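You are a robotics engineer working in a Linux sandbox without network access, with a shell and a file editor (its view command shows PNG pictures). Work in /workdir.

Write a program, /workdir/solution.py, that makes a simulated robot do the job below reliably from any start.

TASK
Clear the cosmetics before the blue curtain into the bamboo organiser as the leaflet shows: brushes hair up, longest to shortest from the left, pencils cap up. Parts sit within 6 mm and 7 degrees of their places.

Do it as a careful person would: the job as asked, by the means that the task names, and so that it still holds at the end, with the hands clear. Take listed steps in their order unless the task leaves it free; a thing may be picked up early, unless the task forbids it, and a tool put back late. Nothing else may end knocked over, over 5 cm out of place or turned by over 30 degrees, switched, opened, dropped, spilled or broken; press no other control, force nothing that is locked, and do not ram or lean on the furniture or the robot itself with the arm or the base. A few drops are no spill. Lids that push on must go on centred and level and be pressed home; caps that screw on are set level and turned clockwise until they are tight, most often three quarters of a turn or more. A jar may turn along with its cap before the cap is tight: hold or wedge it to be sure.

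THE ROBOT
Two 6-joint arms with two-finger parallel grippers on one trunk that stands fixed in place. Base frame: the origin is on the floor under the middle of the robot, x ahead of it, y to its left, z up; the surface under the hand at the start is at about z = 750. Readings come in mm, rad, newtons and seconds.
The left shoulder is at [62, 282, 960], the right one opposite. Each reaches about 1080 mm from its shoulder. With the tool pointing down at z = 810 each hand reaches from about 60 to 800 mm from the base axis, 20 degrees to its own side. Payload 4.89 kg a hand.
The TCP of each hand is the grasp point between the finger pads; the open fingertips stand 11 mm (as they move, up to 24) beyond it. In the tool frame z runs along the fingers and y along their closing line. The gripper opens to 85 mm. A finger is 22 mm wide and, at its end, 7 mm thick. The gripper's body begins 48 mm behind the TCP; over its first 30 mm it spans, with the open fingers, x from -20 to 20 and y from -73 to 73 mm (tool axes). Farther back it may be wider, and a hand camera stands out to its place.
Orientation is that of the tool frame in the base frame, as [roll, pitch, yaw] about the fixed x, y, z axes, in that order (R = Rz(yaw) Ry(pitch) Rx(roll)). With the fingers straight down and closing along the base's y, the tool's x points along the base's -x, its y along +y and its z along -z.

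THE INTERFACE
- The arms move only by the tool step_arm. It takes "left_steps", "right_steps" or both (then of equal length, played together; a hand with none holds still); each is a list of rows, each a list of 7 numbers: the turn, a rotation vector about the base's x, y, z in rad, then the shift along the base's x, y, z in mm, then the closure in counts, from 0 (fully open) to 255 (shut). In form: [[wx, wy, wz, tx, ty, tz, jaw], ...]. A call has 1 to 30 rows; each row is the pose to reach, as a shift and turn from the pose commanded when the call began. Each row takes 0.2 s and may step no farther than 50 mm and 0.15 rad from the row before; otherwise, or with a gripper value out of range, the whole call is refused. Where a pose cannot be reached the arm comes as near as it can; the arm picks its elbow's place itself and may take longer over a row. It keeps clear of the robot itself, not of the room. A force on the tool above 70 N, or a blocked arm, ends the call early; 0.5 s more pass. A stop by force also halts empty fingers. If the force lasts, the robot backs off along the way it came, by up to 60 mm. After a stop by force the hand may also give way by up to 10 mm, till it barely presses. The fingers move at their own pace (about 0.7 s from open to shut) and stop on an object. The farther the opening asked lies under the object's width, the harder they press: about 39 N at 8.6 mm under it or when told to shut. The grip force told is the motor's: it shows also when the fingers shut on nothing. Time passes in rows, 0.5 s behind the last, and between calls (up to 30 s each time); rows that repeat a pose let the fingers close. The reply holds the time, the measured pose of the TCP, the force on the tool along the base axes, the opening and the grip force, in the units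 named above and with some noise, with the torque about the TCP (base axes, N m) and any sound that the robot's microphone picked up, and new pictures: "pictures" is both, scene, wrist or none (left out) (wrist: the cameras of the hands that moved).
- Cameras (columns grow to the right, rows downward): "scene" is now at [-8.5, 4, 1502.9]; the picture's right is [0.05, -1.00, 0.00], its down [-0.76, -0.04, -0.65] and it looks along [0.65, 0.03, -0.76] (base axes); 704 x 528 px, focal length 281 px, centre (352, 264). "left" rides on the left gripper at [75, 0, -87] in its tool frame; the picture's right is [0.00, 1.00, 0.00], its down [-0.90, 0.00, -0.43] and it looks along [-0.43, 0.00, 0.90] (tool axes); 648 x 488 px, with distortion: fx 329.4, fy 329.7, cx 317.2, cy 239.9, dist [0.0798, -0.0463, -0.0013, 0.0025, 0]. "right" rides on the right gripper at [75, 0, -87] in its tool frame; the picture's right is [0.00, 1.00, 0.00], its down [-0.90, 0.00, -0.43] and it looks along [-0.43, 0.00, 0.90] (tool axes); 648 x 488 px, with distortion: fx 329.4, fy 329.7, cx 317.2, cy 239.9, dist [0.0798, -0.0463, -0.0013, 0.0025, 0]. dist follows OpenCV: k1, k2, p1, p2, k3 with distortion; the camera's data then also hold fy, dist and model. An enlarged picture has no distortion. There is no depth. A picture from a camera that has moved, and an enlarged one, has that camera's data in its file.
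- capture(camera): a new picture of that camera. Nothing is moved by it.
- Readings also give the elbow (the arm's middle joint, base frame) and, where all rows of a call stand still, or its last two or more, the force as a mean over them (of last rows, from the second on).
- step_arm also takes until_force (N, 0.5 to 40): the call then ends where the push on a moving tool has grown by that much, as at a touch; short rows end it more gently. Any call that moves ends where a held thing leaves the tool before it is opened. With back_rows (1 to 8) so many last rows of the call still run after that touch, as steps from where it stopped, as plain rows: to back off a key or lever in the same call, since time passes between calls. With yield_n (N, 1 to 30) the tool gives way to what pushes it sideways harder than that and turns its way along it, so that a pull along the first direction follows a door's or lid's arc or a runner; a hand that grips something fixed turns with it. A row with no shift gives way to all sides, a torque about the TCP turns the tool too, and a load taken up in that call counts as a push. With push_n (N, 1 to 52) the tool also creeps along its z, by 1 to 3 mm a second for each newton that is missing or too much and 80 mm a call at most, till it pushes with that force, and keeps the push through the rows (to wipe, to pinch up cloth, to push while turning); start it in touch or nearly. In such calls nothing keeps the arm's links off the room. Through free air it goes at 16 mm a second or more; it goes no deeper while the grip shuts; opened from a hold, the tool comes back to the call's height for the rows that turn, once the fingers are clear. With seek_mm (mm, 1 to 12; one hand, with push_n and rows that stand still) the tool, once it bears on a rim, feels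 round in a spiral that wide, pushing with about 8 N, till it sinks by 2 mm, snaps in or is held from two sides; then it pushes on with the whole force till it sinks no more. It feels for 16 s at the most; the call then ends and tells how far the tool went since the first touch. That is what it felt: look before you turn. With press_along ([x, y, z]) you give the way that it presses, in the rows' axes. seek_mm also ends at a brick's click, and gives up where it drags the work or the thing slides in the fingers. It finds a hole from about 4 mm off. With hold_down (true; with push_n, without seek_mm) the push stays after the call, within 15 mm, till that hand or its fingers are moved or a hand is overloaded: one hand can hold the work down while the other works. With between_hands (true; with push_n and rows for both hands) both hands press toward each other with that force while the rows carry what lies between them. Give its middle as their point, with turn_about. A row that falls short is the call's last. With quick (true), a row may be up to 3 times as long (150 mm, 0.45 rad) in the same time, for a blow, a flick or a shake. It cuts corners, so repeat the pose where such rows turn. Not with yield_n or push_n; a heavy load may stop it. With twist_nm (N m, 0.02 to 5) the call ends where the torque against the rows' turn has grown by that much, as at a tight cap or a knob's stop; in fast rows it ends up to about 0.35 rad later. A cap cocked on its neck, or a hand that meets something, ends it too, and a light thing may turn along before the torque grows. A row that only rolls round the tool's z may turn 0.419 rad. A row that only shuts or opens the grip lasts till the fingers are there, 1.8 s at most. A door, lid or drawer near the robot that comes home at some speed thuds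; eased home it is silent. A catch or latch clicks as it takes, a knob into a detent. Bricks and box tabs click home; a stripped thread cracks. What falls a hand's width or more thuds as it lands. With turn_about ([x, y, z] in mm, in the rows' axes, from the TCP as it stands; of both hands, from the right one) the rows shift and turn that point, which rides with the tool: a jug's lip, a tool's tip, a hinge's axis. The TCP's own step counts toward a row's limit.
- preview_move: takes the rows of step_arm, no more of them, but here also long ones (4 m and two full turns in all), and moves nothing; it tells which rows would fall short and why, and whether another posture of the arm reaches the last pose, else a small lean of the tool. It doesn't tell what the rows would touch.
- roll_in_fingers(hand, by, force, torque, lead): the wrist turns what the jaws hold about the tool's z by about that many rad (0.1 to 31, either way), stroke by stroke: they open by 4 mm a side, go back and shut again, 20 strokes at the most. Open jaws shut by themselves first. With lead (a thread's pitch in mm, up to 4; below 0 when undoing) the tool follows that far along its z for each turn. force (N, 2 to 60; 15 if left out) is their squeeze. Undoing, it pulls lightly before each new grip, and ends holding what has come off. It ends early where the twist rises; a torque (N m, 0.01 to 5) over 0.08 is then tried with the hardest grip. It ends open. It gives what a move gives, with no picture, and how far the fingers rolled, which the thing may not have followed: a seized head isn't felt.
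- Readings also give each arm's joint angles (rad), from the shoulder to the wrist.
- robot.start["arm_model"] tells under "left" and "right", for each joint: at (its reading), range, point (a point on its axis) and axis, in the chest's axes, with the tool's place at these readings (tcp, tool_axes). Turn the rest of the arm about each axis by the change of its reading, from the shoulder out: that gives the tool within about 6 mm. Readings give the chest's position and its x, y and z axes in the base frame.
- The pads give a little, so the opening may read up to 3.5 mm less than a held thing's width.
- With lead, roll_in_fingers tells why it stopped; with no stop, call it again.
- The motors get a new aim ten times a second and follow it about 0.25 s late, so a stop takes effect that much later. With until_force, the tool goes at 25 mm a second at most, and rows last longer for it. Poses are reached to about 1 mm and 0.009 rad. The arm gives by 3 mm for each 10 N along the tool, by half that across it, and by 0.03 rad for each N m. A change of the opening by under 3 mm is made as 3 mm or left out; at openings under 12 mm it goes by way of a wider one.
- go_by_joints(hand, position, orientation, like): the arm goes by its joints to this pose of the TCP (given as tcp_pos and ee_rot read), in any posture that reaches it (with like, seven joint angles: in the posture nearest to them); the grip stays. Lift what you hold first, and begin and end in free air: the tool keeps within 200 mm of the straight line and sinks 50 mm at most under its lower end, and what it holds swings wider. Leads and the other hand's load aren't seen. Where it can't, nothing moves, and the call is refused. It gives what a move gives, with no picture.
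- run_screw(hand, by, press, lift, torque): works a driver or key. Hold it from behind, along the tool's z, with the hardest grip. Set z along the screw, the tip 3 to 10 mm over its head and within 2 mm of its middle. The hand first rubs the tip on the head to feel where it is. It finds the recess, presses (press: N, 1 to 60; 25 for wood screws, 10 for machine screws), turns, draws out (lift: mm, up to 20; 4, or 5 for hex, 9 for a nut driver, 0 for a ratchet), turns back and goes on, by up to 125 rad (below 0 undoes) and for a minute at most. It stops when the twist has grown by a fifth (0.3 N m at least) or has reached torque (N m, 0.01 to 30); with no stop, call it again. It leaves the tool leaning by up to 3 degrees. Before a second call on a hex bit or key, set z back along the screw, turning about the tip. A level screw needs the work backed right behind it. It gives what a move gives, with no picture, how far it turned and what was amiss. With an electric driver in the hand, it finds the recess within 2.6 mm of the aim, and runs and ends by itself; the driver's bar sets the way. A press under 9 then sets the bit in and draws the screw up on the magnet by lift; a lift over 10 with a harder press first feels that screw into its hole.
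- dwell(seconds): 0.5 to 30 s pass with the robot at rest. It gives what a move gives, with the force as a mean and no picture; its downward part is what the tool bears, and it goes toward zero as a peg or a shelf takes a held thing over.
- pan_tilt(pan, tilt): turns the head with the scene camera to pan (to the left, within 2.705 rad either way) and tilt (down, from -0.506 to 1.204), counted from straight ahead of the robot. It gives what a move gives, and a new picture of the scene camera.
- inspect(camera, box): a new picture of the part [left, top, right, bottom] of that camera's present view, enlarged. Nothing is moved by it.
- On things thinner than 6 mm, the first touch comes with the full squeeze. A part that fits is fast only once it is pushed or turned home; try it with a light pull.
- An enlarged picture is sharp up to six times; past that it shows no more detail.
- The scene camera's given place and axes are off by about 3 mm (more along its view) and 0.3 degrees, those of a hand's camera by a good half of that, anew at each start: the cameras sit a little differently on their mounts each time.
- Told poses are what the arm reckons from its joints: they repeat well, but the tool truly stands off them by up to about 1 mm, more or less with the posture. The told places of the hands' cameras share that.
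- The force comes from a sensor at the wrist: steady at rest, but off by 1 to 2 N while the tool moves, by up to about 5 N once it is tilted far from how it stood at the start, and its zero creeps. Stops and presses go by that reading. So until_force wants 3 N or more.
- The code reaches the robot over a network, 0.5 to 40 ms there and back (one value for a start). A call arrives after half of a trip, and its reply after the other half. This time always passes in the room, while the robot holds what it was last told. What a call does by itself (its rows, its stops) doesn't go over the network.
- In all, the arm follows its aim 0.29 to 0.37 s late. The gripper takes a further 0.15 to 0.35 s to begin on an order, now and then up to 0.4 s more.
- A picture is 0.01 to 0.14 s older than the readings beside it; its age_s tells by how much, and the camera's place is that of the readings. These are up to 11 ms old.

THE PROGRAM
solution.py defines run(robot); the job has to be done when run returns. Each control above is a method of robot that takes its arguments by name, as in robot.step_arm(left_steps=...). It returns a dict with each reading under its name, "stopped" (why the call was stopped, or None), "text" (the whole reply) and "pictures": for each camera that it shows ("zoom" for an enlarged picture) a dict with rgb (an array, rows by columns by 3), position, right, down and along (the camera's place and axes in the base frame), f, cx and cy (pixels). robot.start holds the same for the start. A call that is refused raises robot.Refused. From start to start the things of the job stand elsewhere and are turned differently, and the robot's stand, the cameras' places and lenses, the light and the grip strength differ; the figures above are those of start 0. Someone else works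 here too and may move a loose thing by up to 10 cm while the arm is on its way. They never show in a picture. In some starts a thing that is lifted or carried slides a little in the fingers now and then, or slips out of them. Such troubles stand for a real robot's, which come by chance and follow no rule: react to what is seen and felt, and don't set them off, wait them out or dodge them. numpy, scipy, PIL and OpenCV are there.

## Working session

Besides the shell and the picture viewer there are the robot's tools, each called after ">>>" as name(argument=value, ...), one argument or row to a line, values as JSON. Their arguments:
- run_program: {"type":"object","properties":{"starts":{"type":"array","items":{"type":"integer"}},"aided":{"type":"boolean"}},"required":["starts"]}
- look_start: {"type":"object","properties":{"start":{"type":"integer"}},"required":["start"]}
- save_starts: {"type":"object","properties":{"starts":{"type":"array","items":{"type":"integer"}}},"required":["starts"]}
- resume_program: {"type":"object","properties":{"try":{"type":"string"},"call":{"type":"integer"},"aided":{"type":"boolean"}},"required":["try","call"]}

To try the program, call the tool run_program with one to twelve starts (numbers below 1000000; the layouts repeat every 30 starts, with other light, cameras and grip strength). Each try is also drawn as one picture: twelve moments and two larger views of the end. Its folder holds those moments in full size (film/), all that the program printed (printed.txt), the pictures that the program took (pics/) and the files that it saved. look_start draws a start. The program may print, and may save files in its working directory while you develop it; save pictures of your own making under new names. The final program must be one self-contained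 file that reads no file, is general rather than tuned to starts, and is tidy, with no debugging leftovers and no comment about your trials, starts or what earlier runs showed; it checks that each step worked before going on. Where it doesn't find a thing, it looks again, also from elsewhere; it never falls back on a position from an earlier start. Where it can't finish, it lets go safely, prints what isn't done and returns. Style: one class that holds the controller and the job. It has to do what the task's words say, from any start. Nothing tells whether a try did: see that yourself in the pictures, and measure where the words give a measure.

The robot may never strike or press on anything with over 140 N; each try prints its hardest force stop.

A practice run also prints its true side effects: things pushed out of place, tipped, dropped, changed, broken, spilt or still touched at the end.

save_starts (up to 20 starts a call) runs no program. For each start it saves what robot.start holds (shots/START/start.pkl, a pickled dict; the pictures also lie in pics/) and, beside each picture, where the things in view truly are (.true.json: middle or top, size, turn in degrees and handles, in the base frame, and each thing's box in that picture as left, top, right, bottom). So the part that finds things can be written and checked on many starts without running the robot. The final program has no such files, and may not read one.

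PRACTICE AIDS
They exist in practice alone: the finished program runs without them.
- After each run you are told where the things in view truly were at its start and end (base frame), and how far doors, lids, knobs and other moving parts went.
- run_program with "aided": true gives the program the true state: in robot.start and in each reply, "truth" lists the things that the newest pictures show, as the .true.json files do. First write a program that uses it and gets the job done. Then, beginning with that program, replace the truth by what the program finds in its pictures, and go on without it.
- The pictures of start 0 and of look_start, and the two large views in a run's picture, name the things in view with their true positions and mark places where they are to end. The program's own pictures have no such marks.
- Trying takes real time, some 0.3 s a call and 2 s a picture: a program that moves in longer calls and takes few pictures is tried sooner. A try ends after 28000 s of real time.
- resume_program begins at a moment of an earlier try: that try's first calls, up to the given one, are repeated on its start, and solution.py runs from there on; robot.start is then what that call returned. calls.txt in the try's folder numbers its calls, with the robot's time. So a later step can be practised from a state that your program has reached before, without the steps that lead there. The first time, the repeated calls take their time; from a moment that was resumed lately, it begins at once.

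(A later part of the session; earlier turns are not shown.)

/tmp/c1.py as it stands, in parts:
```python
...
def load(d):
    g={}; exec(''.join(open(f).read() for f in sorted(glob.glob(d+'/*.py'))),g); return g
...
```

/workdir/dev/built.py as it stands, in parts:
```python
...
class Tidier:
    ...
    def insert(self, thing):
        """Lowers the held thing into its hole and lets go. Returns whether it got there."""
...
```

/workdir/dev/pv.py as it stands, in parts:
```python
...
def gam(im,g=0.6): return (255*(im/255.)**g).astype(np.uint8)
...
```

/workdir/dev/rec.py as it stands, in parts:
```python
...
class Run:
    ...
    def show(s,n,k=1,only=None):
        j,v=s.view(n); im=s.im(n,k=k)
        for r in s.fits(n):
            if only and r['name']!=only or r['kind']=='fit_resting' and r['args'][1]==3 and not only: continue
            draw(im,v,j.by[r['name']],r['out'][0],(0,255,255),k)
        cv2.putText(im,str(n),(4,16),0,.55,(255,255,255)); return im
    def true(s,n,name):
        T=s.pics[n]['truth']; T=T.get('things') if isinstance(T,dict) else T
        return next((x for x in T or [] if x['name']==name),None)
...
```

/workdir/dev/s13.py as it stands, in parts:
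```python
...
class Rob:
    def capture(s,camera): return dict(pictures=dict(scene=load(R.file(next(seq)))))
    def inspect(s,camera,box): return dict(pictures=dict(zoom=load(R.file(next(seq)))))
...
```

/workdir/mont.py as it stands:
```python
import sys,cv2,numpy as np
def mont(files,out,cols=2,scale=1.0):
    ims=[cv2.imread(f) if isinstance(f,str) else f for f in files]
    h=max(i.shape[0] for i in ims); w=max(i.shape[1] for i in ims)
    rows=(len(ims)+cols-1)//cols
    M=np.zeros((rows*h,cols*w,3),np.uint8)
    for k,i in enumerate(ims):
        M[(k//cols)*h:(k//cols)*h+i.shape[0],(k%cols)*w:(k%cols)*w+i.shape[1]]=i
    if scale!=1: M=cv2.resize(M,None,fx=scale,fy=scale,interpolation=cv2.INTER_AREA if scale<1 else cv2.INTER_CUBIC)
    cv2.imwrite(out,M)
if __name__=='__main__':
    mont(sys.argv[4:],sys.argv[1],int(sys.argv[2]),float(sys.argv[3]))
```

```bash
cd /workdir; cat dev/ctx.sh; grep -v -E 'fit_resting|cap_evid|ferrule' runs/029_start239/log.txt | awk '$1>=355 && $1<=535' | cut -c1-175 | grep -v "feel (0.8,)\|feel (4.5\|feel (2.5"
```

```text
#!/bin/bash
# ctx.sh RUN from to
d=$1; [ -d /workdir/runs/$d ] || d=018_start$1
echo "== $1 $2-$3"; awk -v a=$2 -v b=$3 '$1>=a && $1<=b' /workdir/runs/$d/log.txt | grep -v "stop stopped in row [0-9]* ([a-z]* hand): the force" | grep -v "(7, False)" | sed -E 's/^ *([0-9]+) +[0-9.]+ +/\1 /' | cut -c1-${4:-170}
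 355  636.3 GRASP eyebrow pencil True w 14.4 9.7
 358  643.3    stop stopped in row 9 (right hand): the force on the tool changed by as muc [] [621.   -5.  776.4] [ 0.7  0.8 -0.6] 9.7
 361  646.6 LAY_DOWN eyebrow pencil None w 14.4 19.4
 361  646.6 PLAN eyebrow pencil -> ('eyebrow pencil', 'left', 'room 8.0 gap 19', array([550.6,  -5. , 777.2, 179.1, -28.5,   0. ]), None) 0.0s
 370  668.3    stop stopped in row 9 (left hand): the force on the tool changed by as much [] [551.6  -5.5 776.4] [ 0.2 -1.2  0.5] 19.4
 372  670.4 GRASP eyebrow pencil True w 9.7 19.4
 373  672.9    stop stopped in row 9 (left hand): the held thing left the tool; the comman [] [553.4  86.8 832.4] [ 0.2 -0.8 -0.2] 0.0
 373  672.9 INSERT eyebrow pencil False w 0.0 19.4
 374  673.8 LOSE eyebrow pencil
 374  673.8 LAY_DOWN eyebrow pencil None w 0.0 19.4
 374  673.8 PUT_ASIDE eyebrow pencil None w 0.0 19.4
 379  680.6 search 1 found ['eyebrow pencil'] missing []
 382  685.0 SURVEY  None w 85.3 19.4
 382  685.0 PLAN eyebrow pencil -> ('eyebrow pencil', 'left', 'room 0.1 gap 19', array([ 512.1,  117.5,  773. , -165.5,  -57. ,    0. ]), None) 8.4s
 390  709.5    stop stopped in row 8 (left hand): the force on the tool changed by as much [] [514.  117.2 772.2] [-0.2 -1.6  0.7] 19.1
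 392  711.8 GRASP eyebrow pencil True w 10.1 19.4
 395  720.8    organiser [0.  0.2 0. ] yaw -0.3 sup 0.89 [611.9 315.2  -0.4]
 397  725.6    feel (1.2, 4.0) False left to go [-0.4 -0.   0. ] F [ 0.3 -1.5  0.2]
 398  727.7    feel (4.0, 7.0) False left to go [0.3 0.1 0.4] F [ 0.5 -0.9 -0.5]
 399  731.1    stop stopped in row 14 (left hand): the force on the tool changed by as muc [] [619.7 199.8 850.9] [ 0.4 -1.3  0.7] 10.1
 399  731.1    feel (0.8, 3.0) True left to go [ 0.3 -0.2  6.7] F [ 0.4 -1.3  0.7]
 400  732.3    RELEASE eyebrow pencil foot [ 0.3 -0.4 -1.2] lean [-0.   0.2]
 400  732.3 INSERT eyebrow pencil True w 15.8 19.4
 402  733.7    fit_leaning eyebrow pencil  d [-0.  -0.9 -0. ] score 0.63 share 1.00 true-est [ 0.2 -0.3 -1.6] tilt 0 yaw 85.0
 402  733.7 WITHDRAW eyebrow pencil None w 15.8 19.4
 402  733.7 PLAN lip liner -> ('lip liner', 'left', 'room 8.0 gap 18', array([659.6, -54.3, 777.2,   8. , -20.5,  -0. ]), None) 0.0s
 409  746.5    stop stopped in row 8 (left hand): the force on the tool changed by as much [] [659.2 -54.6 776.2] [1.4 0.7 1.1] 18.0
 411  748.6 GRASP lip liner True w 8.3 19.4
 412  750.6    stop stopped in row 8 (left hand): the held thing left the tool; the comman [] [641.8  35.8 820.9] [ 1.6 -0.2 -0.5] 0.0
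 412  750.6 INSERT lip liner False w 0.0 19.4
 413  751.5 LOSE lip liner
 413  751.5 LAY_DOWN lip liner None w 0.0 19.4
 413  751.5 PUT_ASIDE lip liner None w 0.0 19.4
 417  756.4 search 1 found ['lip liner'] missing []
 420  761.1 SURVEY  None w 85.0 19.4
 420  761.1 PLAN lip liner -> ('lip liner', 'left', 'room 4.0 gap 18', array([646.1,  15.3, 777.2,  14.8, -20.5,  -0. ]), None) 0.0s
 428  776.4    stop stopped in row 9 (left hand): the force on the tool changed by as much [] [647.   15.2 776.4] [1.6 0.5 0.5] 18.7
 430  778.5 GRASP lip liner True w 9.4 19.4
 433  784.8    organiser [0.4 0.2 0. ] yaw 1.1 sup 0.62 [612.2 315.2  -0.4]
 435  789.7    feel (1.2, 4.0) False left to go [-0.5  0.2  0. ] F [-1.8  2.6  0.7]
 436  791.7    feel (4.0, 7.0) False left to go [ 0.2 -0.2 -0.1] F [-0.8  2.8  0.7]
 437  794.4    stop stopped in row 11 (left hand): the force on the tool changed by as muc [] [641.9 154.5 837.5] [-1.5  2.3  2.2] 9.4
 437  794.4    feel (0.8, 3.0) True left to go [0.1 0.2 9.2] F [-1.5  2.3  2.2]
 438  796.0    RELEASE lip liner foot [0.3 0.2 1.2] lean [-0.1 -0. ]
 438  796.0 INSERT lip liner True w 15.1 19.4
 440  797.5    fit_leaning lip liner  d [-0.  -0.6 -0. ] score 0.69 share 1.00 true-est [-0.3 -1.1 -2.1] tilt 0 yaw -149.0
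 440  797.5 WITHDRAW lip liner None w 15.1 19.4
 440  797.5 PLAN toner bottle -> ('toner bottle', 'right', 'room 7.4 gap 65', array([ 779.1, -472.9,  869. ,    0. ,   59.8,    0. ]), array([581.9,  -5. , 835.5])) 0.2s
 448  818.0 GRASP toner bottle True w 15.1 45.7
 451  828.3    HELD toner bottle foot [-0.4 -0.8 -0.5] swing 1 tilt 1 true 1 score 0.55
 453  833.7    stop stopped in row 9 (right hand): the force on the tool changed by as muc [] [577.   -5.  869.6] [-4.5 -3.5  1.3] 45.4
 456  837.1 LAY_DOWN toner bottle None w 15.1 64.8
 460  845.8 PLAN toner bottle -> ('toner bottle', 'left', 'room 8.0 gap 65', array([577.7,  -4.4, 849. ,   0. ,  59.8,   0. ]), None) 0.0s
 466  859.1 GRASP toner bottle True w 46.1 64.8
 469  869.5    HELD toner bottle foot [-0.  -0.7  0.7] swing 1 tilt 1 true 0 score 0.53
 470  869.5    organiser [-0.3 -0.7  0. ] yaw -0.0 sup 0.70 [611.5 314.3  -0.4]
 472  875.7    feel (1.2, 4.0) False left to go [ 0.4  0.2 -0.3] F [-1.1  0.4 -2. ]
 473  877.5    feel (4.0, 7.0) False left to go [-0.3 -0.2  0. ] F [-0.9 -0.1 -2. ]
 474  880.4    stop stopped in row 12 (left hand): the force on the tool changed by as muc [] [660.1 444.8 855.3] [-0.7  0.3  0.2] 46.1
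 474  880.4    feel (0.8, 3.0) True left to go [-0.4 -0.2  8.7] F [-0.7  0.3  0.2]
 475  881.6    RELEASE toner bottle foot [-1.1 -0.7  0.7] lean [0.4 0.3]
 475  881.6 INSERT toner bottle True w 59.0 64.8
 477  883.5    fit_leaning toner bottle  d [-1.4 -0.2 -0. ] score 0.52 share 0.97 true-est [-0.7 -0.2 -8.1] tilt 0 yaw 20.0
 477  883.5 WITHDRAW toner bottle None w 59.0 64.8
 477  883.5 PLAN lotion pump bottle -> ('lotion pump bottle', 'right', 'room 8.0 gap 64', array([ 775.3, -389. ,  841. ,    0. ,   59.8,    0. ]), array([581.9,  -5. , 832.5])
 484  902.0 GRASP lotion pump bottle True w 59.0 49.7
 487  911.3    HELD lotion pump bottle foot [ 8.   0.8 -0.6] swing 6 tilt 6 true 1 score 0.56
 489  916.8    stop stopped in row 10 (right hand): the force on the tool changed by as mu [] [579.1  -9.7 841.2] [-4.8 -2.7 -3. ] 49.7
 492  920.1 LAY_DOWN lotion pump bottle None w 59.0 63.7
 496  928.6    nozzle_turn lotion pump bottle -0.068
 496  928.6 PLAN lotion pump bottle -> ('lotion pump bottle', 'left', 'room 8.0 gap 64', array([581.2,  -9. , 841. ,  89.5,  59.8,   0. ]), None) 0.1s
 502  943.6 GRASP lotion pump bottle True w 49.3 63.7
 502  943.6    no lane lotion pump bottle
 505  957.2    not at left [-3.8 -2.4 25.7] [659.5 376.2 898.6  32.4  59.8   0. ]
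 505  957.2 INSERT lotion pump bottle False w 49.3 63.7
 505  957.2    no lane lotion pump bottle
 507  968.6    not at left [-1.5 -6.8  7.8] [582.2 -10.2 861.   93.4  59.8   0. ]
 509  970.5    HELD lotion pump bottle foot [1.7 0.6 6.6] swing 0 tilt 1 true 0 score 0.48
 510  972.7    stop stopped in row 4 (left hand): the force on the tool changed by as much [] [581.8  -9.1 856.6] [-0.9  1.8 -1.9] 49.3
 513  976.0 LAY_DOWN lotion pump bottle None w 63.4 63.7
 513  976.0 PUT_ASIDE lotion pump bottle None w 63.4 63.7
 515  981.1 LOSE lotion pump bottle
 519  985.2 search 1 found ['lotion pump bottle'] missing []
 522  990.5    nozzle_turn lotion pump bottle 1.045
 522  990.5 SURVEY  None w 85.3 63.7
 522  990.5 PLAN lotion pump bottle -> ('lotion pump bottle', 'left', 'room 8.0 gap 64', array([575. , -45.2, 841. ,  89.5,  59.8,   0. ]), None) 0.0s
 528 1005.6 GRASP lotion pump bottle True w 49.3 63.7
 528 1005.6    no lane lotion pump bottle
 532 1019.4    HELD lotion pump bottle foot [ 0.9 -0.7 -5.3] swing 1 tilt 0 true 1 score 0.66
 533 1019.4    organiser [0.  0.2 0. ] yaw 0.3 sup 0.06 [611.8 315.3  -0.4]
 533 1019.4 INSERT lotion pump bottle False w 49.3 63.7
 533 1019.4    no lane lotion pump bottle
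```

View /workdir/runs/029_start239/film.png

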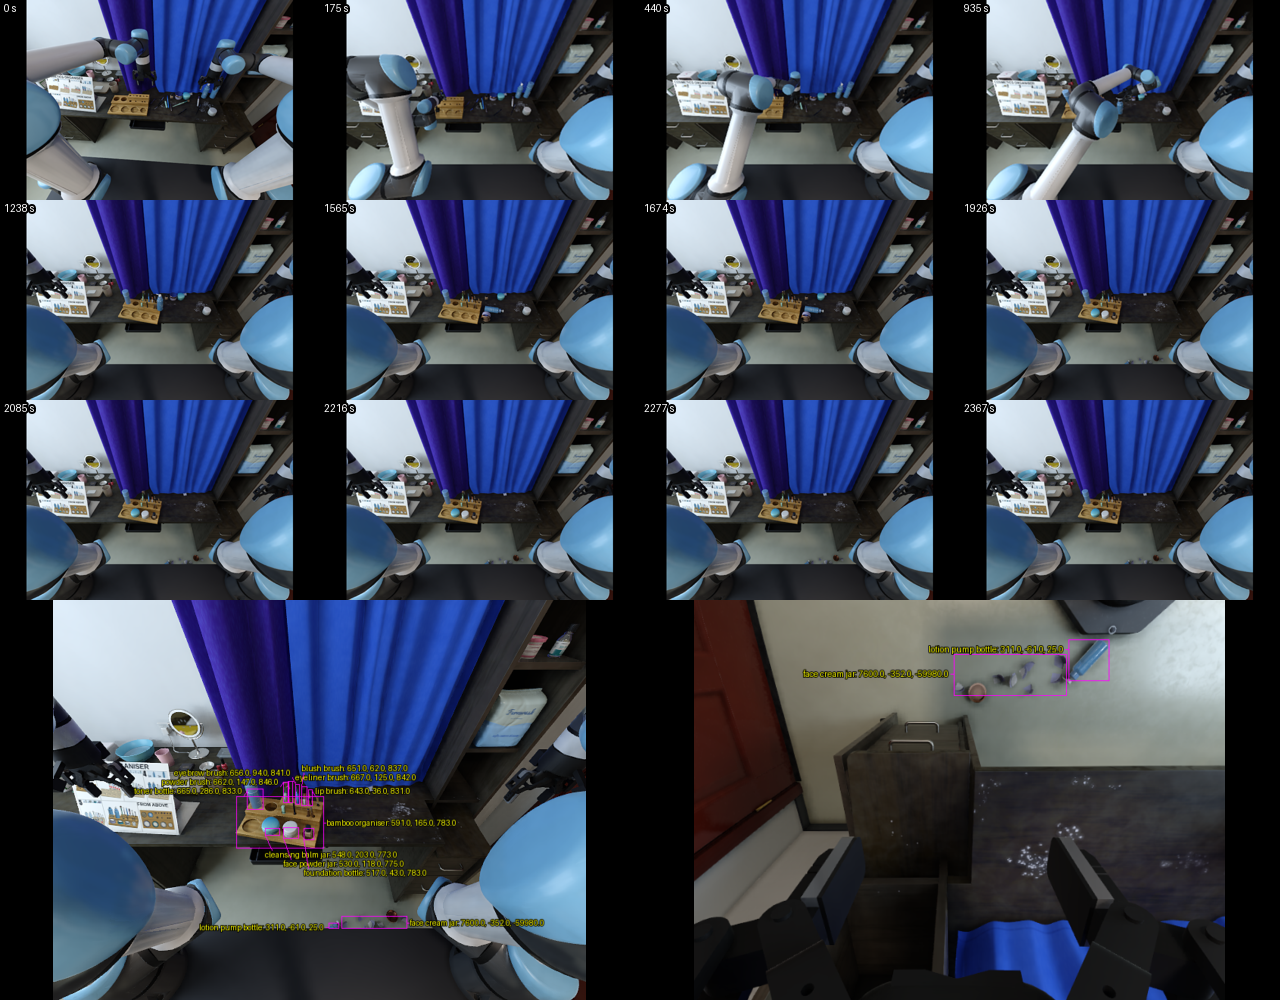

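```bash
cd /workdir; export OMP_NUM_THREADS=1; sed -n 498,520p runs/029_start239/calls.txt | tr '\n' ';'; python3 - <<'E'
import sys; sys.path.insert(0,'dev')
from rec import *
R=Run('029_start239'); ns=[n for n in sorted(R.pics) if 490<n<535]; print(ns)
for n in ns:
    r=R.pics[n]['readings']; o=R.true(n,'bamboo organiser'); l=R.true(n,'lotion pump bottle')
    print(n,R.pics[n]['camera'],np.array(r['left_tcp_pos']),np.array(r['left_joint angles']) if 'left_joint angles' in r else '',np.array(r['left_contact_force']),o and (o['centre'],o['yaw']),l and (l['centre'],l['tilt']))
mont([R.show(n) for n in (498,499,509,515,519,533)  if n in R.pics],'/workdir/pics/a.png',3)
E
```

```text
498 933.9 s capture;499 935.4 s step_arm;500 936.3 s step_arm;501 941.5 s step_arm;502 943.6 s step_arm;503 949.9 s step_arm;504 955.2 s step_arm;505 957.2 s step_arm;506 963.4 s step_arm;507 968.6 s step_arm;508 970.5 s step_arm;509 970.5 s capture;510 972.7 s step_arm;511 973.5 s step_arm;512 974.8 s step_arm;513 976.0 s step_arm;514 981.1 s step_arm;515 981.1 s capture;516 985.2 s step_arm;517 985.2 s capture;518 985.2 s inspect;519 985.2 s inspect;520 990.5 s step_arm;[495, 496, 498, 509, 515, 519, 521, 522, 524, 532, 533]
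495 left [ 569.7    3.9 1000. ] [0.48 0.41 0.   1.45 1.85 1.57 0.14] [ 0.9  0.1 -0.3] ([612.0, 315.0, 783.0], -90.0) ([581.0, -4.0, 822.0], 0)
496 left [ 569.7    3.9 1000. ] [0.48 0.41 0.   1.45 1.85 1.57 0.14] [ 0.9  0.1 -0.3] ([612.0, 315.0, 783.0], -90.0) ([581.0, -4.0, 822.0], 0)
498 left [581.5  -8.5 941.1] [0.72 1.01 0.   0.69 0.84 2.28 2.63] [-0.6  1.2  1.1] ([612.0, 315.0, 783.0], -90.0) ([581.0, -4.0, 822.0], 0)
509 left [581.3  -9.2 860.6] [0.71 1.11 0.   0.7  0.92 2.23 2.67] [-1.8  1.7 30.8] ([590.0, 164.0, 783.0], -101.0) ([581.0, -4.0, 868.0], 0)
515 left [ 570.8    4.2 1001. ] [0.48 0.41 0.   1.45 1.85 1.57 0.13] [ 1.5 -0.6 -0.2] ([590.0, 164.0, 783.0], -101.0) ([575.0, -40.0, 822.0], 0)
519 scene [ 399.5  540.  1119.4] [-0.72 -0.38  0.    1.94  1.56  1.57 -0.72] [1.6 0.2 0. ] ([590.0, 164.0, 783.0], -101.0) ([575.0, -40.0, 822.0], 0)
521 left [ 564.3  -31.1 1000. ] [0.53 0.45 0.   1.38 1.83 1.57 0.17] [ 1.1 -0.6  0.2] ([590.0, 164.0, 783.0], -101.0) ([575.0, -40.0, 822.0], 0)
522 left [ 564.3  -31.1 1000. ] [0.53 0.45 0.   1.38 1.83 1.57 0.17] [ 1.1 -0.6  0.2] ([590.0, 164.0, 783.0], -101.0) ([575.0, -40.0, 822.0], 0)
524 left [575.  -45.3 941.3] [0.76 1.12 0.   0.47 0.71 2.25 2.66] [-0.7  2.3  1. ] ([590.0, 164.0, 783.0], -101.0) ([575.0, -40.0, 822.0], 0)
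532 left [658.9 376.6 898.8] [0.02 0.61 0.   2.23 3.83 2.01 0.28] [-1.  -0.3 -2. ] ([590.0, 164.0, 783.0], -101.0) ([664.0, 379.0, 873.0], 1)
533 left [658.9 376.6 898.8] [0.02 0.61 0.   2.23 3.83 2.01 0.28] [-1.  -0.3 -2. ] ([590.0, 164.0, 783.0], -101.0) ([664.0, 379.0, 873.0], 1)
```

View /workdir/pics/a.png

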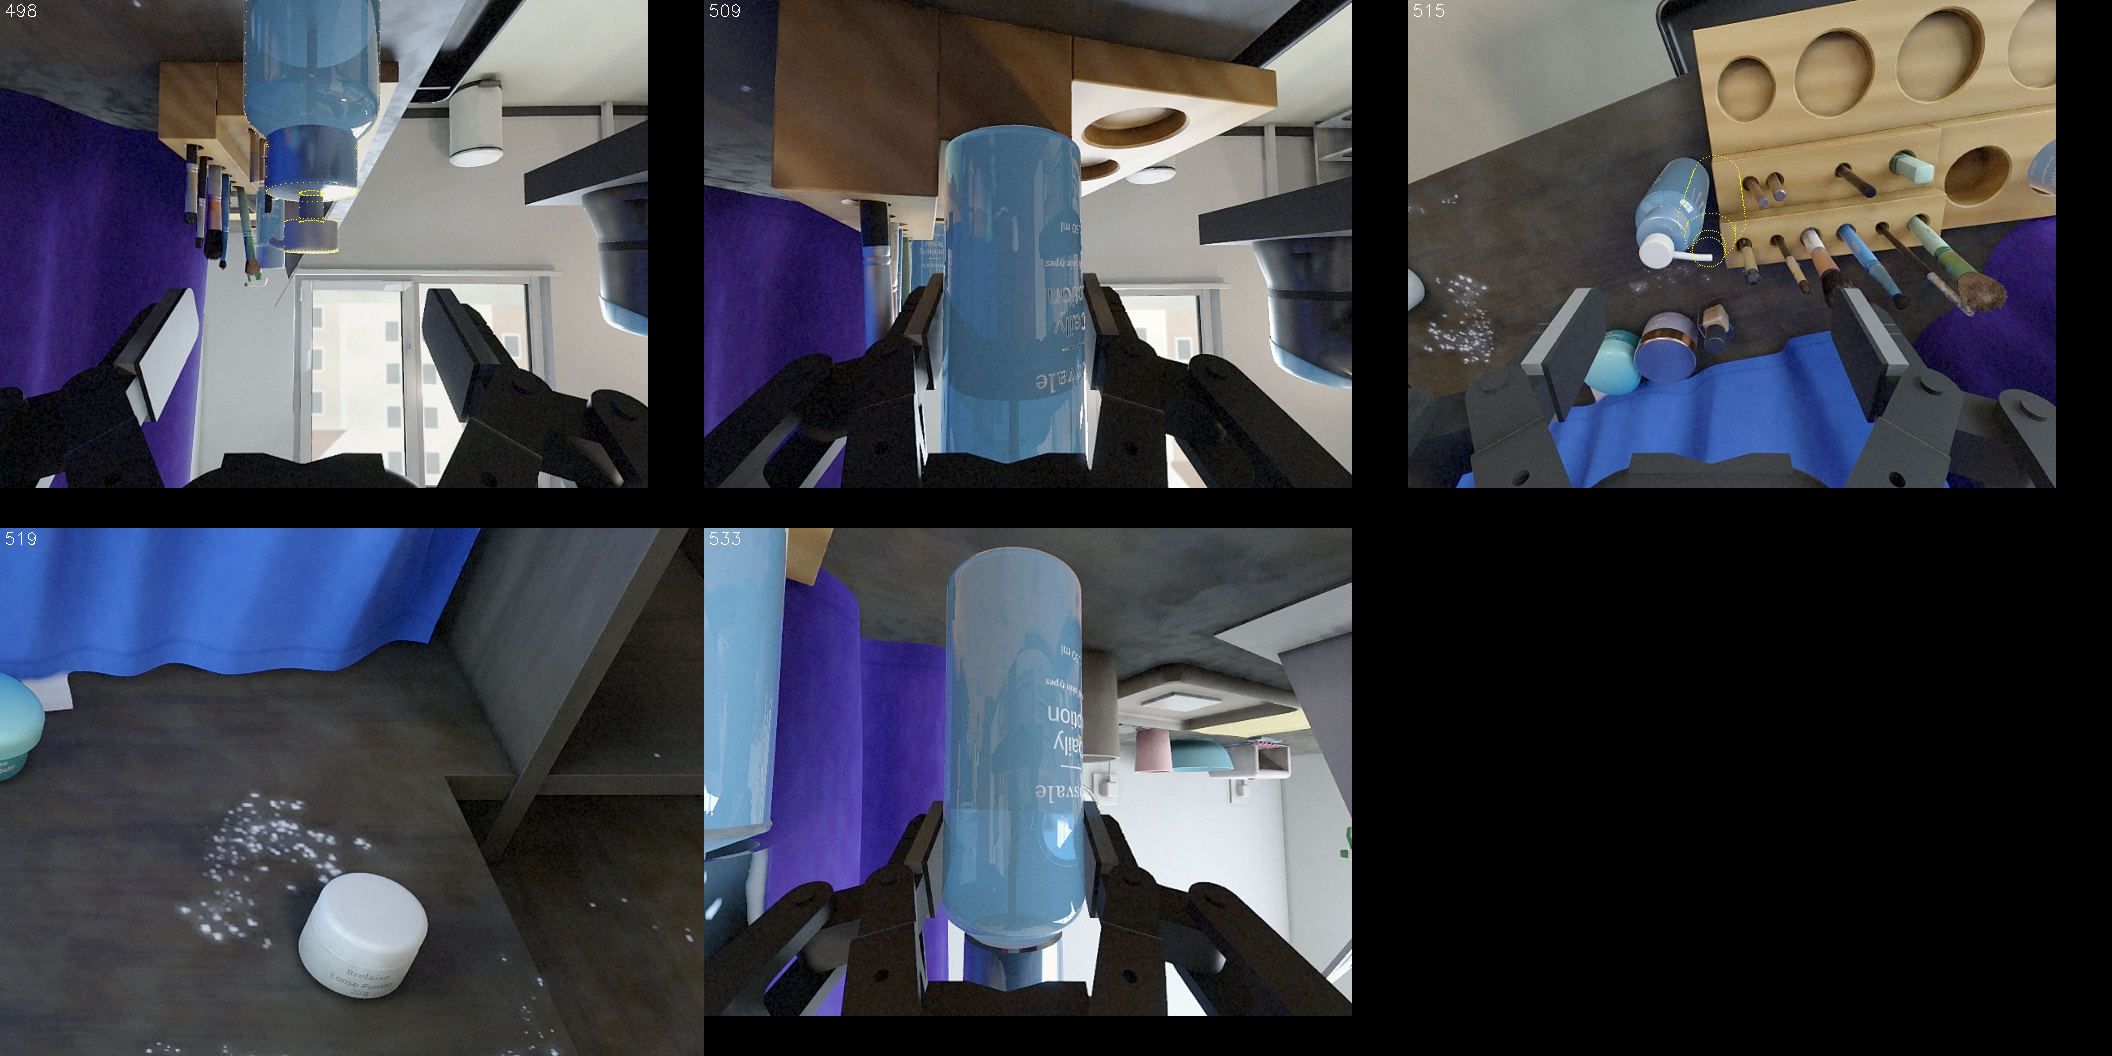

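```bash
cd /workdir; cat > solution.py <<'E'
def run(robot):
    print(robot.start['text'][:900])
    for c in ('scene','left'):
        r=robot.capture(camera=c)
    r=robot.capture(camera='scene')
    robot.inspect(camera='scene',box=[200,180,400,330])
    T=r.get('truth'); T=T.get('things') if isinstance(T,dict) else T
    for x in T or []:
        if x['name'] in ('bamboo organiser','lotion pump bottle','toner bottle'): print(x['name'],x['centre'],x['yaw'],x['tilt'])
E
```

```text
(no output)
```

>>> resume_program(
  try="029_start239",
  call=505,
  aided=true,
)

```text
start 239: the program ran to its end; ended at 957 s after 4 calls; force stops 0; side effects: lotion is still touched; powder brush is still touched; picture: runs/030_start239/film.png
truly, at the start (base frame, mm): bamboo organiser middle [612.0, 315.0, 783.0], turned -90.0 degrees; face cream jar middle [757.0, -136.0, 770.0], turned -71.0 degrees; cleansing balm jar middle [757.0, -210.0, 767.0], turned -91.0 degrees; face powder jar middle [577.0, -412.0, 769.0], turned -100.0 degrees; foundation bottle middle [742.0, -68.0, 777.0], turned -84.0 degrees; toner bottle middle [785.0, -473.0, 827.0], turned -34.0 degrees; lotion pump bottle middle [781.0, -389.0, 822.0], turned -90.0 degrees; lip balm middle [649.0, -15.0, 757.0], turned -174.0 degrees; eyeliner pen middle [579.0, -163.0, 754.0], turned -52.0 degrees; eyebrow pencil middle [682.0, 112.0, 755.0], turned 58.0 degrees; lip liner middle [621.0, -60.0, 754.0], turned -173.0 degrees; powder brush middle [671.0, -156.0, 757.0], turned 117.0 degrees; eyeliner brush middle [654.0, 33.0, 753.0], turned -37.0 degrees; eyebrow brush middle [699.0, -31.0, 756.0], turned -85.0 degrees; blush brush middle [727.0, -327.0, 757.0], turned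 165.0 degrees; lip brush middle [616.0, -308.0, 753.0], turned 152.0 degrees
truly, at the end (base frame, mm): bamboo organiser middle [612.0, 315.0, 783.0], turned -90.0 degrees; face cream jar middle [757.0, -136.0, 770.0], turned -71.0 degrees; cleansing balm jar middle [757.0, -210.0, 767.0], turned -91.0 degrees; face powder jar middle [577.0, -412.0, 769.0], turned -100.0 degrees; foundation bottle middle [742.0, -68.0, 777.0], turned -84.0 degrees; toner bottle middle [663.0, 448.0, 833.0], turned 20.0 degrees; lotion pump bottle middle [662.0, 375.0, 906.0], turned -86.0 degrees; lip balm middle [639.0, 309.0, 792.0], turned 180.0 degrees; eyeliner pen middle [638.0, 260.0, 806.0], turned -179.0 degrees; eyebrow pencil middle [638.0, 199.0, 795.0], turned 85.0 degrees; lip liner middle [638.0, 176.0, 798.0], turned -149.0 degrees; powder brush middle [680.0, 320.0, 845.0], turned -179.0 degrees; eyeliner brush middle [693.0, 288.0, 842.0], turned -140.0 degrees; eyebrow brush middle [689.0, 257.0, 841.0], turned -134.0 degrees; blush brush middle [690.0, 226.0, 837.0], turned -150.0 degrees; lip brush middle [692.0, 194.0, 831.0], turned -151.0 degrees
t: 957.2
left_tcp_pos: [655.6, 373.7, 924.6]
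left_ee_rot: [-2.943, 1.035, -2.402]
left_contact_force: [-8.9, 3.0, 59.9]
left_wrist_torque: [-2.84, -0.39, -0.29]
left_grip_width: 49.3
left_grip_force: 31.8
left_joint angles: [0.033, 0.534, 0.0, 2.225, 3.735, 2.033, 0.41]
left_elbow: [276.2, 406.1, 1326.0]
right_tcp_pos: [398.1, -560.3, 1100.7]
right_ee_rot: [3.138, 0.007, -3.14]
right_contact_force: [-0.3, 0.1, -1.2]
right_wrist_torque: [0.0, -0.05, 0.01]
right_grip_width: 63.7
right_grip_force: 0.0
right_joint angles: [-0.768, -0.363, 0.0, 1.972, 1.611, 1.566, -0.77]
right_elbow: [-44.0, -310.1, 1357.0]
left joints allow a turn about the tool's z of: [3.316, -2.618]
chest position: [-1.4, -0.5, 960.0]
chest axes: [[1.0, 0.0, 0.0016], [0.0, 1.0, 0.0006], [-0.0016, -0.0006, 1.0]]
head pan, tilt: [0.002, 0.799]
bamboo organiser [612.0, 315.0, 783.0] -90.0 0
toner bottle [663.0, 448.0, 833.0] 20.0 0
lotion pump bottle [662.0, 375.0, 906.0] -86.0 6
```

```bash
cd /workdir; ls runs/030_start239/pics; python3 - <<'E'
import sys; sys.path.insert(0,'dev')
from lib import *
fs=sorted(glob.glob('runs/030_start239/pics/*.png'))
mont([gam(load(f)['rgb'],.7)[:,:,::-1].copy() for f in fs if 'left' in f or 'zoom' in f][-2:],'/workdir/pics/a.png',2)
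E
grep -E "LEAN|RELEASE powder" runs/029_start239/log.txt runs/029_start237/log.txt | cut -c1-160
```

```text
560_scene.json
560_scene.png
561_left.json
561_left.png
562_scene.json
562_scene.png
563_zoom.json
563_zoom.png
runs/029_start239/log.txt:  93  142.6    RELEASE powder brush foot [-0.6  0.7  0.3] lean [-0. -0.]
runs/029_start239/log.txt:  98  147.8 LEAN powder brush est 4.8 [ 0.1 -4.8] c [ 0.3 -7. ] true 5 [ 0.2 -7. ]
runs/029_start239/log.txt: 109  173.4    RELEASE powder brush foot [-0.3 -0.3 -0.2] lean [0.1 0.3]
runs/029_start239/log.txt: 114  178.6 LEAN powder brush est 1.5 [ 1.1 -1. ] c [ 4.4 -1.6] true 9 [-7.8  3. ]
runs/029_start239/log.txt: 136  218.8 LEAN eyeliner brush est 5.1 [4.6 2.1] c [ 4.1 -0.9] true 3 [4.2 0. ]
runs/029_start237/log.txt:  86  125.8    RELEASE powder brush foot [-0.2  0.1 -0. ] lean [ 0.1 -0.1]
runs/029_start237/log.txt:  91  130.6 LEAN powder brush est 2.6 [2.6 0.2] c [4.7 1.5] true 2 [5.2 1.5]
runs/029_start237/log.txt: 102  154.3    RELEASE powder brush foot [-0.6 -0.6  1.4] lean [ 0.2 -0. ]
runs/029_start237/log.txt: 107  159.1 LEAN powder brush est 1.4 [1.4 0. ] c [ 5.1 -0.5] true 8 [-6.8  2.5]
runs/029_start237/log.txt: 130  201.5 LEAN eyeliner brush est 4.1 [-1.1  4. ] c [0.  4.5] true 5 [0.4 5.5]
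```

View /workdir/pics/a.png

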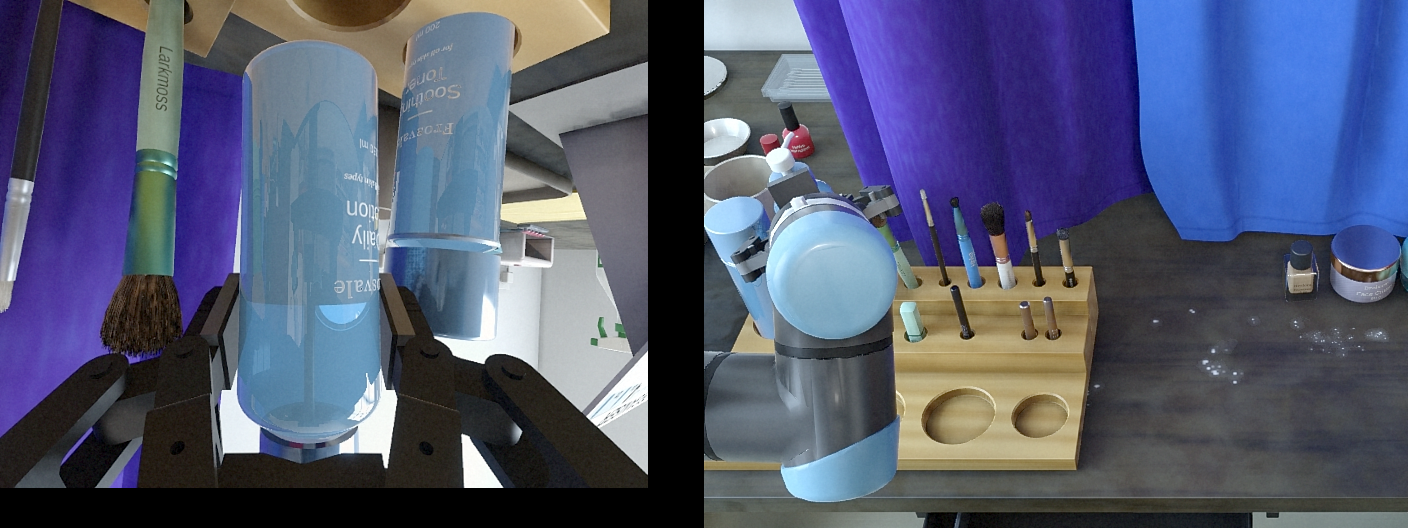

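```bash
cd /workdir; export OMP_NUM_THREADS=1; dev/ctx.sh 029_start237 100 108; dev/ctx.sh 029_start239 107 115; python3 - <<'E'
import sys; sys.path.insert(0,'dev')
from rec import *
R=Run('029_start237'); Q=Run('029_start239')
mont([R.show(n) for n in (104,106,107)  if n in R.pics]+[Q.show(n) for n in (111,113,114)],'/workdir/pics/a.png',3)
E
grep -n "^def " src/ca_see.py; sed -n '/^def fit_leaning/,/^def fit_held/p' src/ca_see.py
```

```text
== 029_start237 100-108
100 feel (4.0, 7.0) False left to go [-0.1 -0.3 -0.4] F [-2.8  3.1 -3.1]
101 feel (0.8, 3.0) True left to go [-0.1 -0.6  9.5] F [-1.2  3.5 -3.2]
102 RELEASE powder brush foot [-0.6 -0.6  1.4] lean [ 0.2 -0. ]
102 INSERT powder brush True w 20.0 85.1
104 fit_leaning powder brush  d [-0.  -2.3 -0. ] score 0.59 share 1.00 true-est [-11.9  -2.   -2. ] tilt 8 yaw 178.0
107 fit_leaning powder brush  d [-2.8  0.  -0.4] score 0.26 share 0.84 true-est [-9.1  3.5 -1.6] tilt 8 yaw -178.0
107 WITHDRAW powder brush None w 20.0 85.1
107 LEAN powder brush est 1.4 [1.4 0. ] c [ 5.1 -0.5] true 8 [-6.8  2.5]
107 PLAN eyeliner brush -> ('eyeliner brush', 'left', 'room 5.8 gap 16', array([507.2, 173.9, 776.6, 137.2, -37.6,   0. ]), None) 0.2s
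== 029_start239 107-115
107 feel (4.0, 7.0) False left to go [-0.   0.3  0.5] F [-0.7 -1.5 -0.8]
108 feel (0.8, 3.0) True left to go [-0.2  0.3  7.8] F [-0.8 -1.9 -0.3]
109 RELEASE powder brush foot [-0.3 -0.3 -0.2] lean [0.1 0.3]
109 INSERT powder brush True w 20.2 85.3
111 fit_leaning powder brush  d [-0.1 -3.9 -0.1] score 0.58 share 1.00 true-est [-12.2   0.6  -1.6] tilt 8 yaw 180.0
114 fit_leaning powder brush  d [-2.8  0.  -0.8] score 0.31 share 0.77 true-est [-9.4  4.6 -0.8] tilt 9 yaw -180.0
114 WITHDRAW powder brush None w 20.2 85.3
114 LEAN powder brush est 1.5 [ 1.1 -1. ] c [ 4.4 -1.6] true 9 [-7.8  3. ]
114 PLAN eyeliner brush -> ('eyeliner brush', 'left', 'room 5.5 gap 16', array([608.5,  73.8, 777.2, 137.6, -28.5,   0. ]), None) 0.2s
5:def project(view, points):
18:def sample(image, pixels):
26:def make_view(picture):
40:def remounted(view, mount):
46:def hide(view, points):
55:def hide_thing(view, thing, at):
59:def hide_organiser(view, site):
64:def hide_hand(view, tool, gap):
73:def section(thing, radius):
84:def mesh(thing):
100:def outline(thing, eye):
124:def edge_scores(view, thing, poses):
142:def fit_outline(view, thing, pose_of, *stages):
182:def tint_maps(view, grid):
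207:def probes(thing):
246:def blend(scores, sizes):
253:def search_table(view, maps, thing, grid):
296:def scan_table(views, thing, grid):
311:def skin(view, thing, at, along, radius):
319:def ferrule_shift(view, thing, at, reach):
329:def ferrule_width(view, thing, at):
339:def fit_resting(view, thing, at, span, any_turn=True):
366:def fit_leaning(view, thing, at, way=None):
383:def fit_held(view, thing, tool):
405:def overlap(thing, at, other, other_at):
413:def reversed_pose(thing, at):
418:def candidates(view, maps, thing, grid):
429:def identify(views, group, grid):
445:def cap_evidence(view, thing, at):
459:def nozzle_turn(view, thing, at):
476:def turned_right(view, thing, at):
def fit_leaning(view, thing, at, way=None):
    """Refines the pose of a thing in its hole; a stick leans along a way, or across the view."""
    if not thing.lies:
        return fit_resting(view, thing, at, 2.5, False)
    way = np.cross(UP, view.eye - at[:3, 3]) if way is None else way
    way, height = unit(way * (1, 1, 0)), (thing.depth + thing.firm) / 2

    def pose_of(rows):
        shown, foot = rows[:, :1], 2.5 * rows[:, 1:]  # the hidden foot is searched in wider steps
        leans = shifted(np.tile(at, (len(rows), 1, 1)), foot * way)
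        turns = (shown - foot) / height * np.cross(UP, way)
        leans[:, :3, :3] = Rotation.from_rotvec(turns).as_matrix() @ at[:3, :3]
        return leans

    return fit_outline(view, thing, pose_of, (0.14 * height, 0), (2, 3.5 if thing.lean else 0))


def fit_held(view, thing, tool):
```

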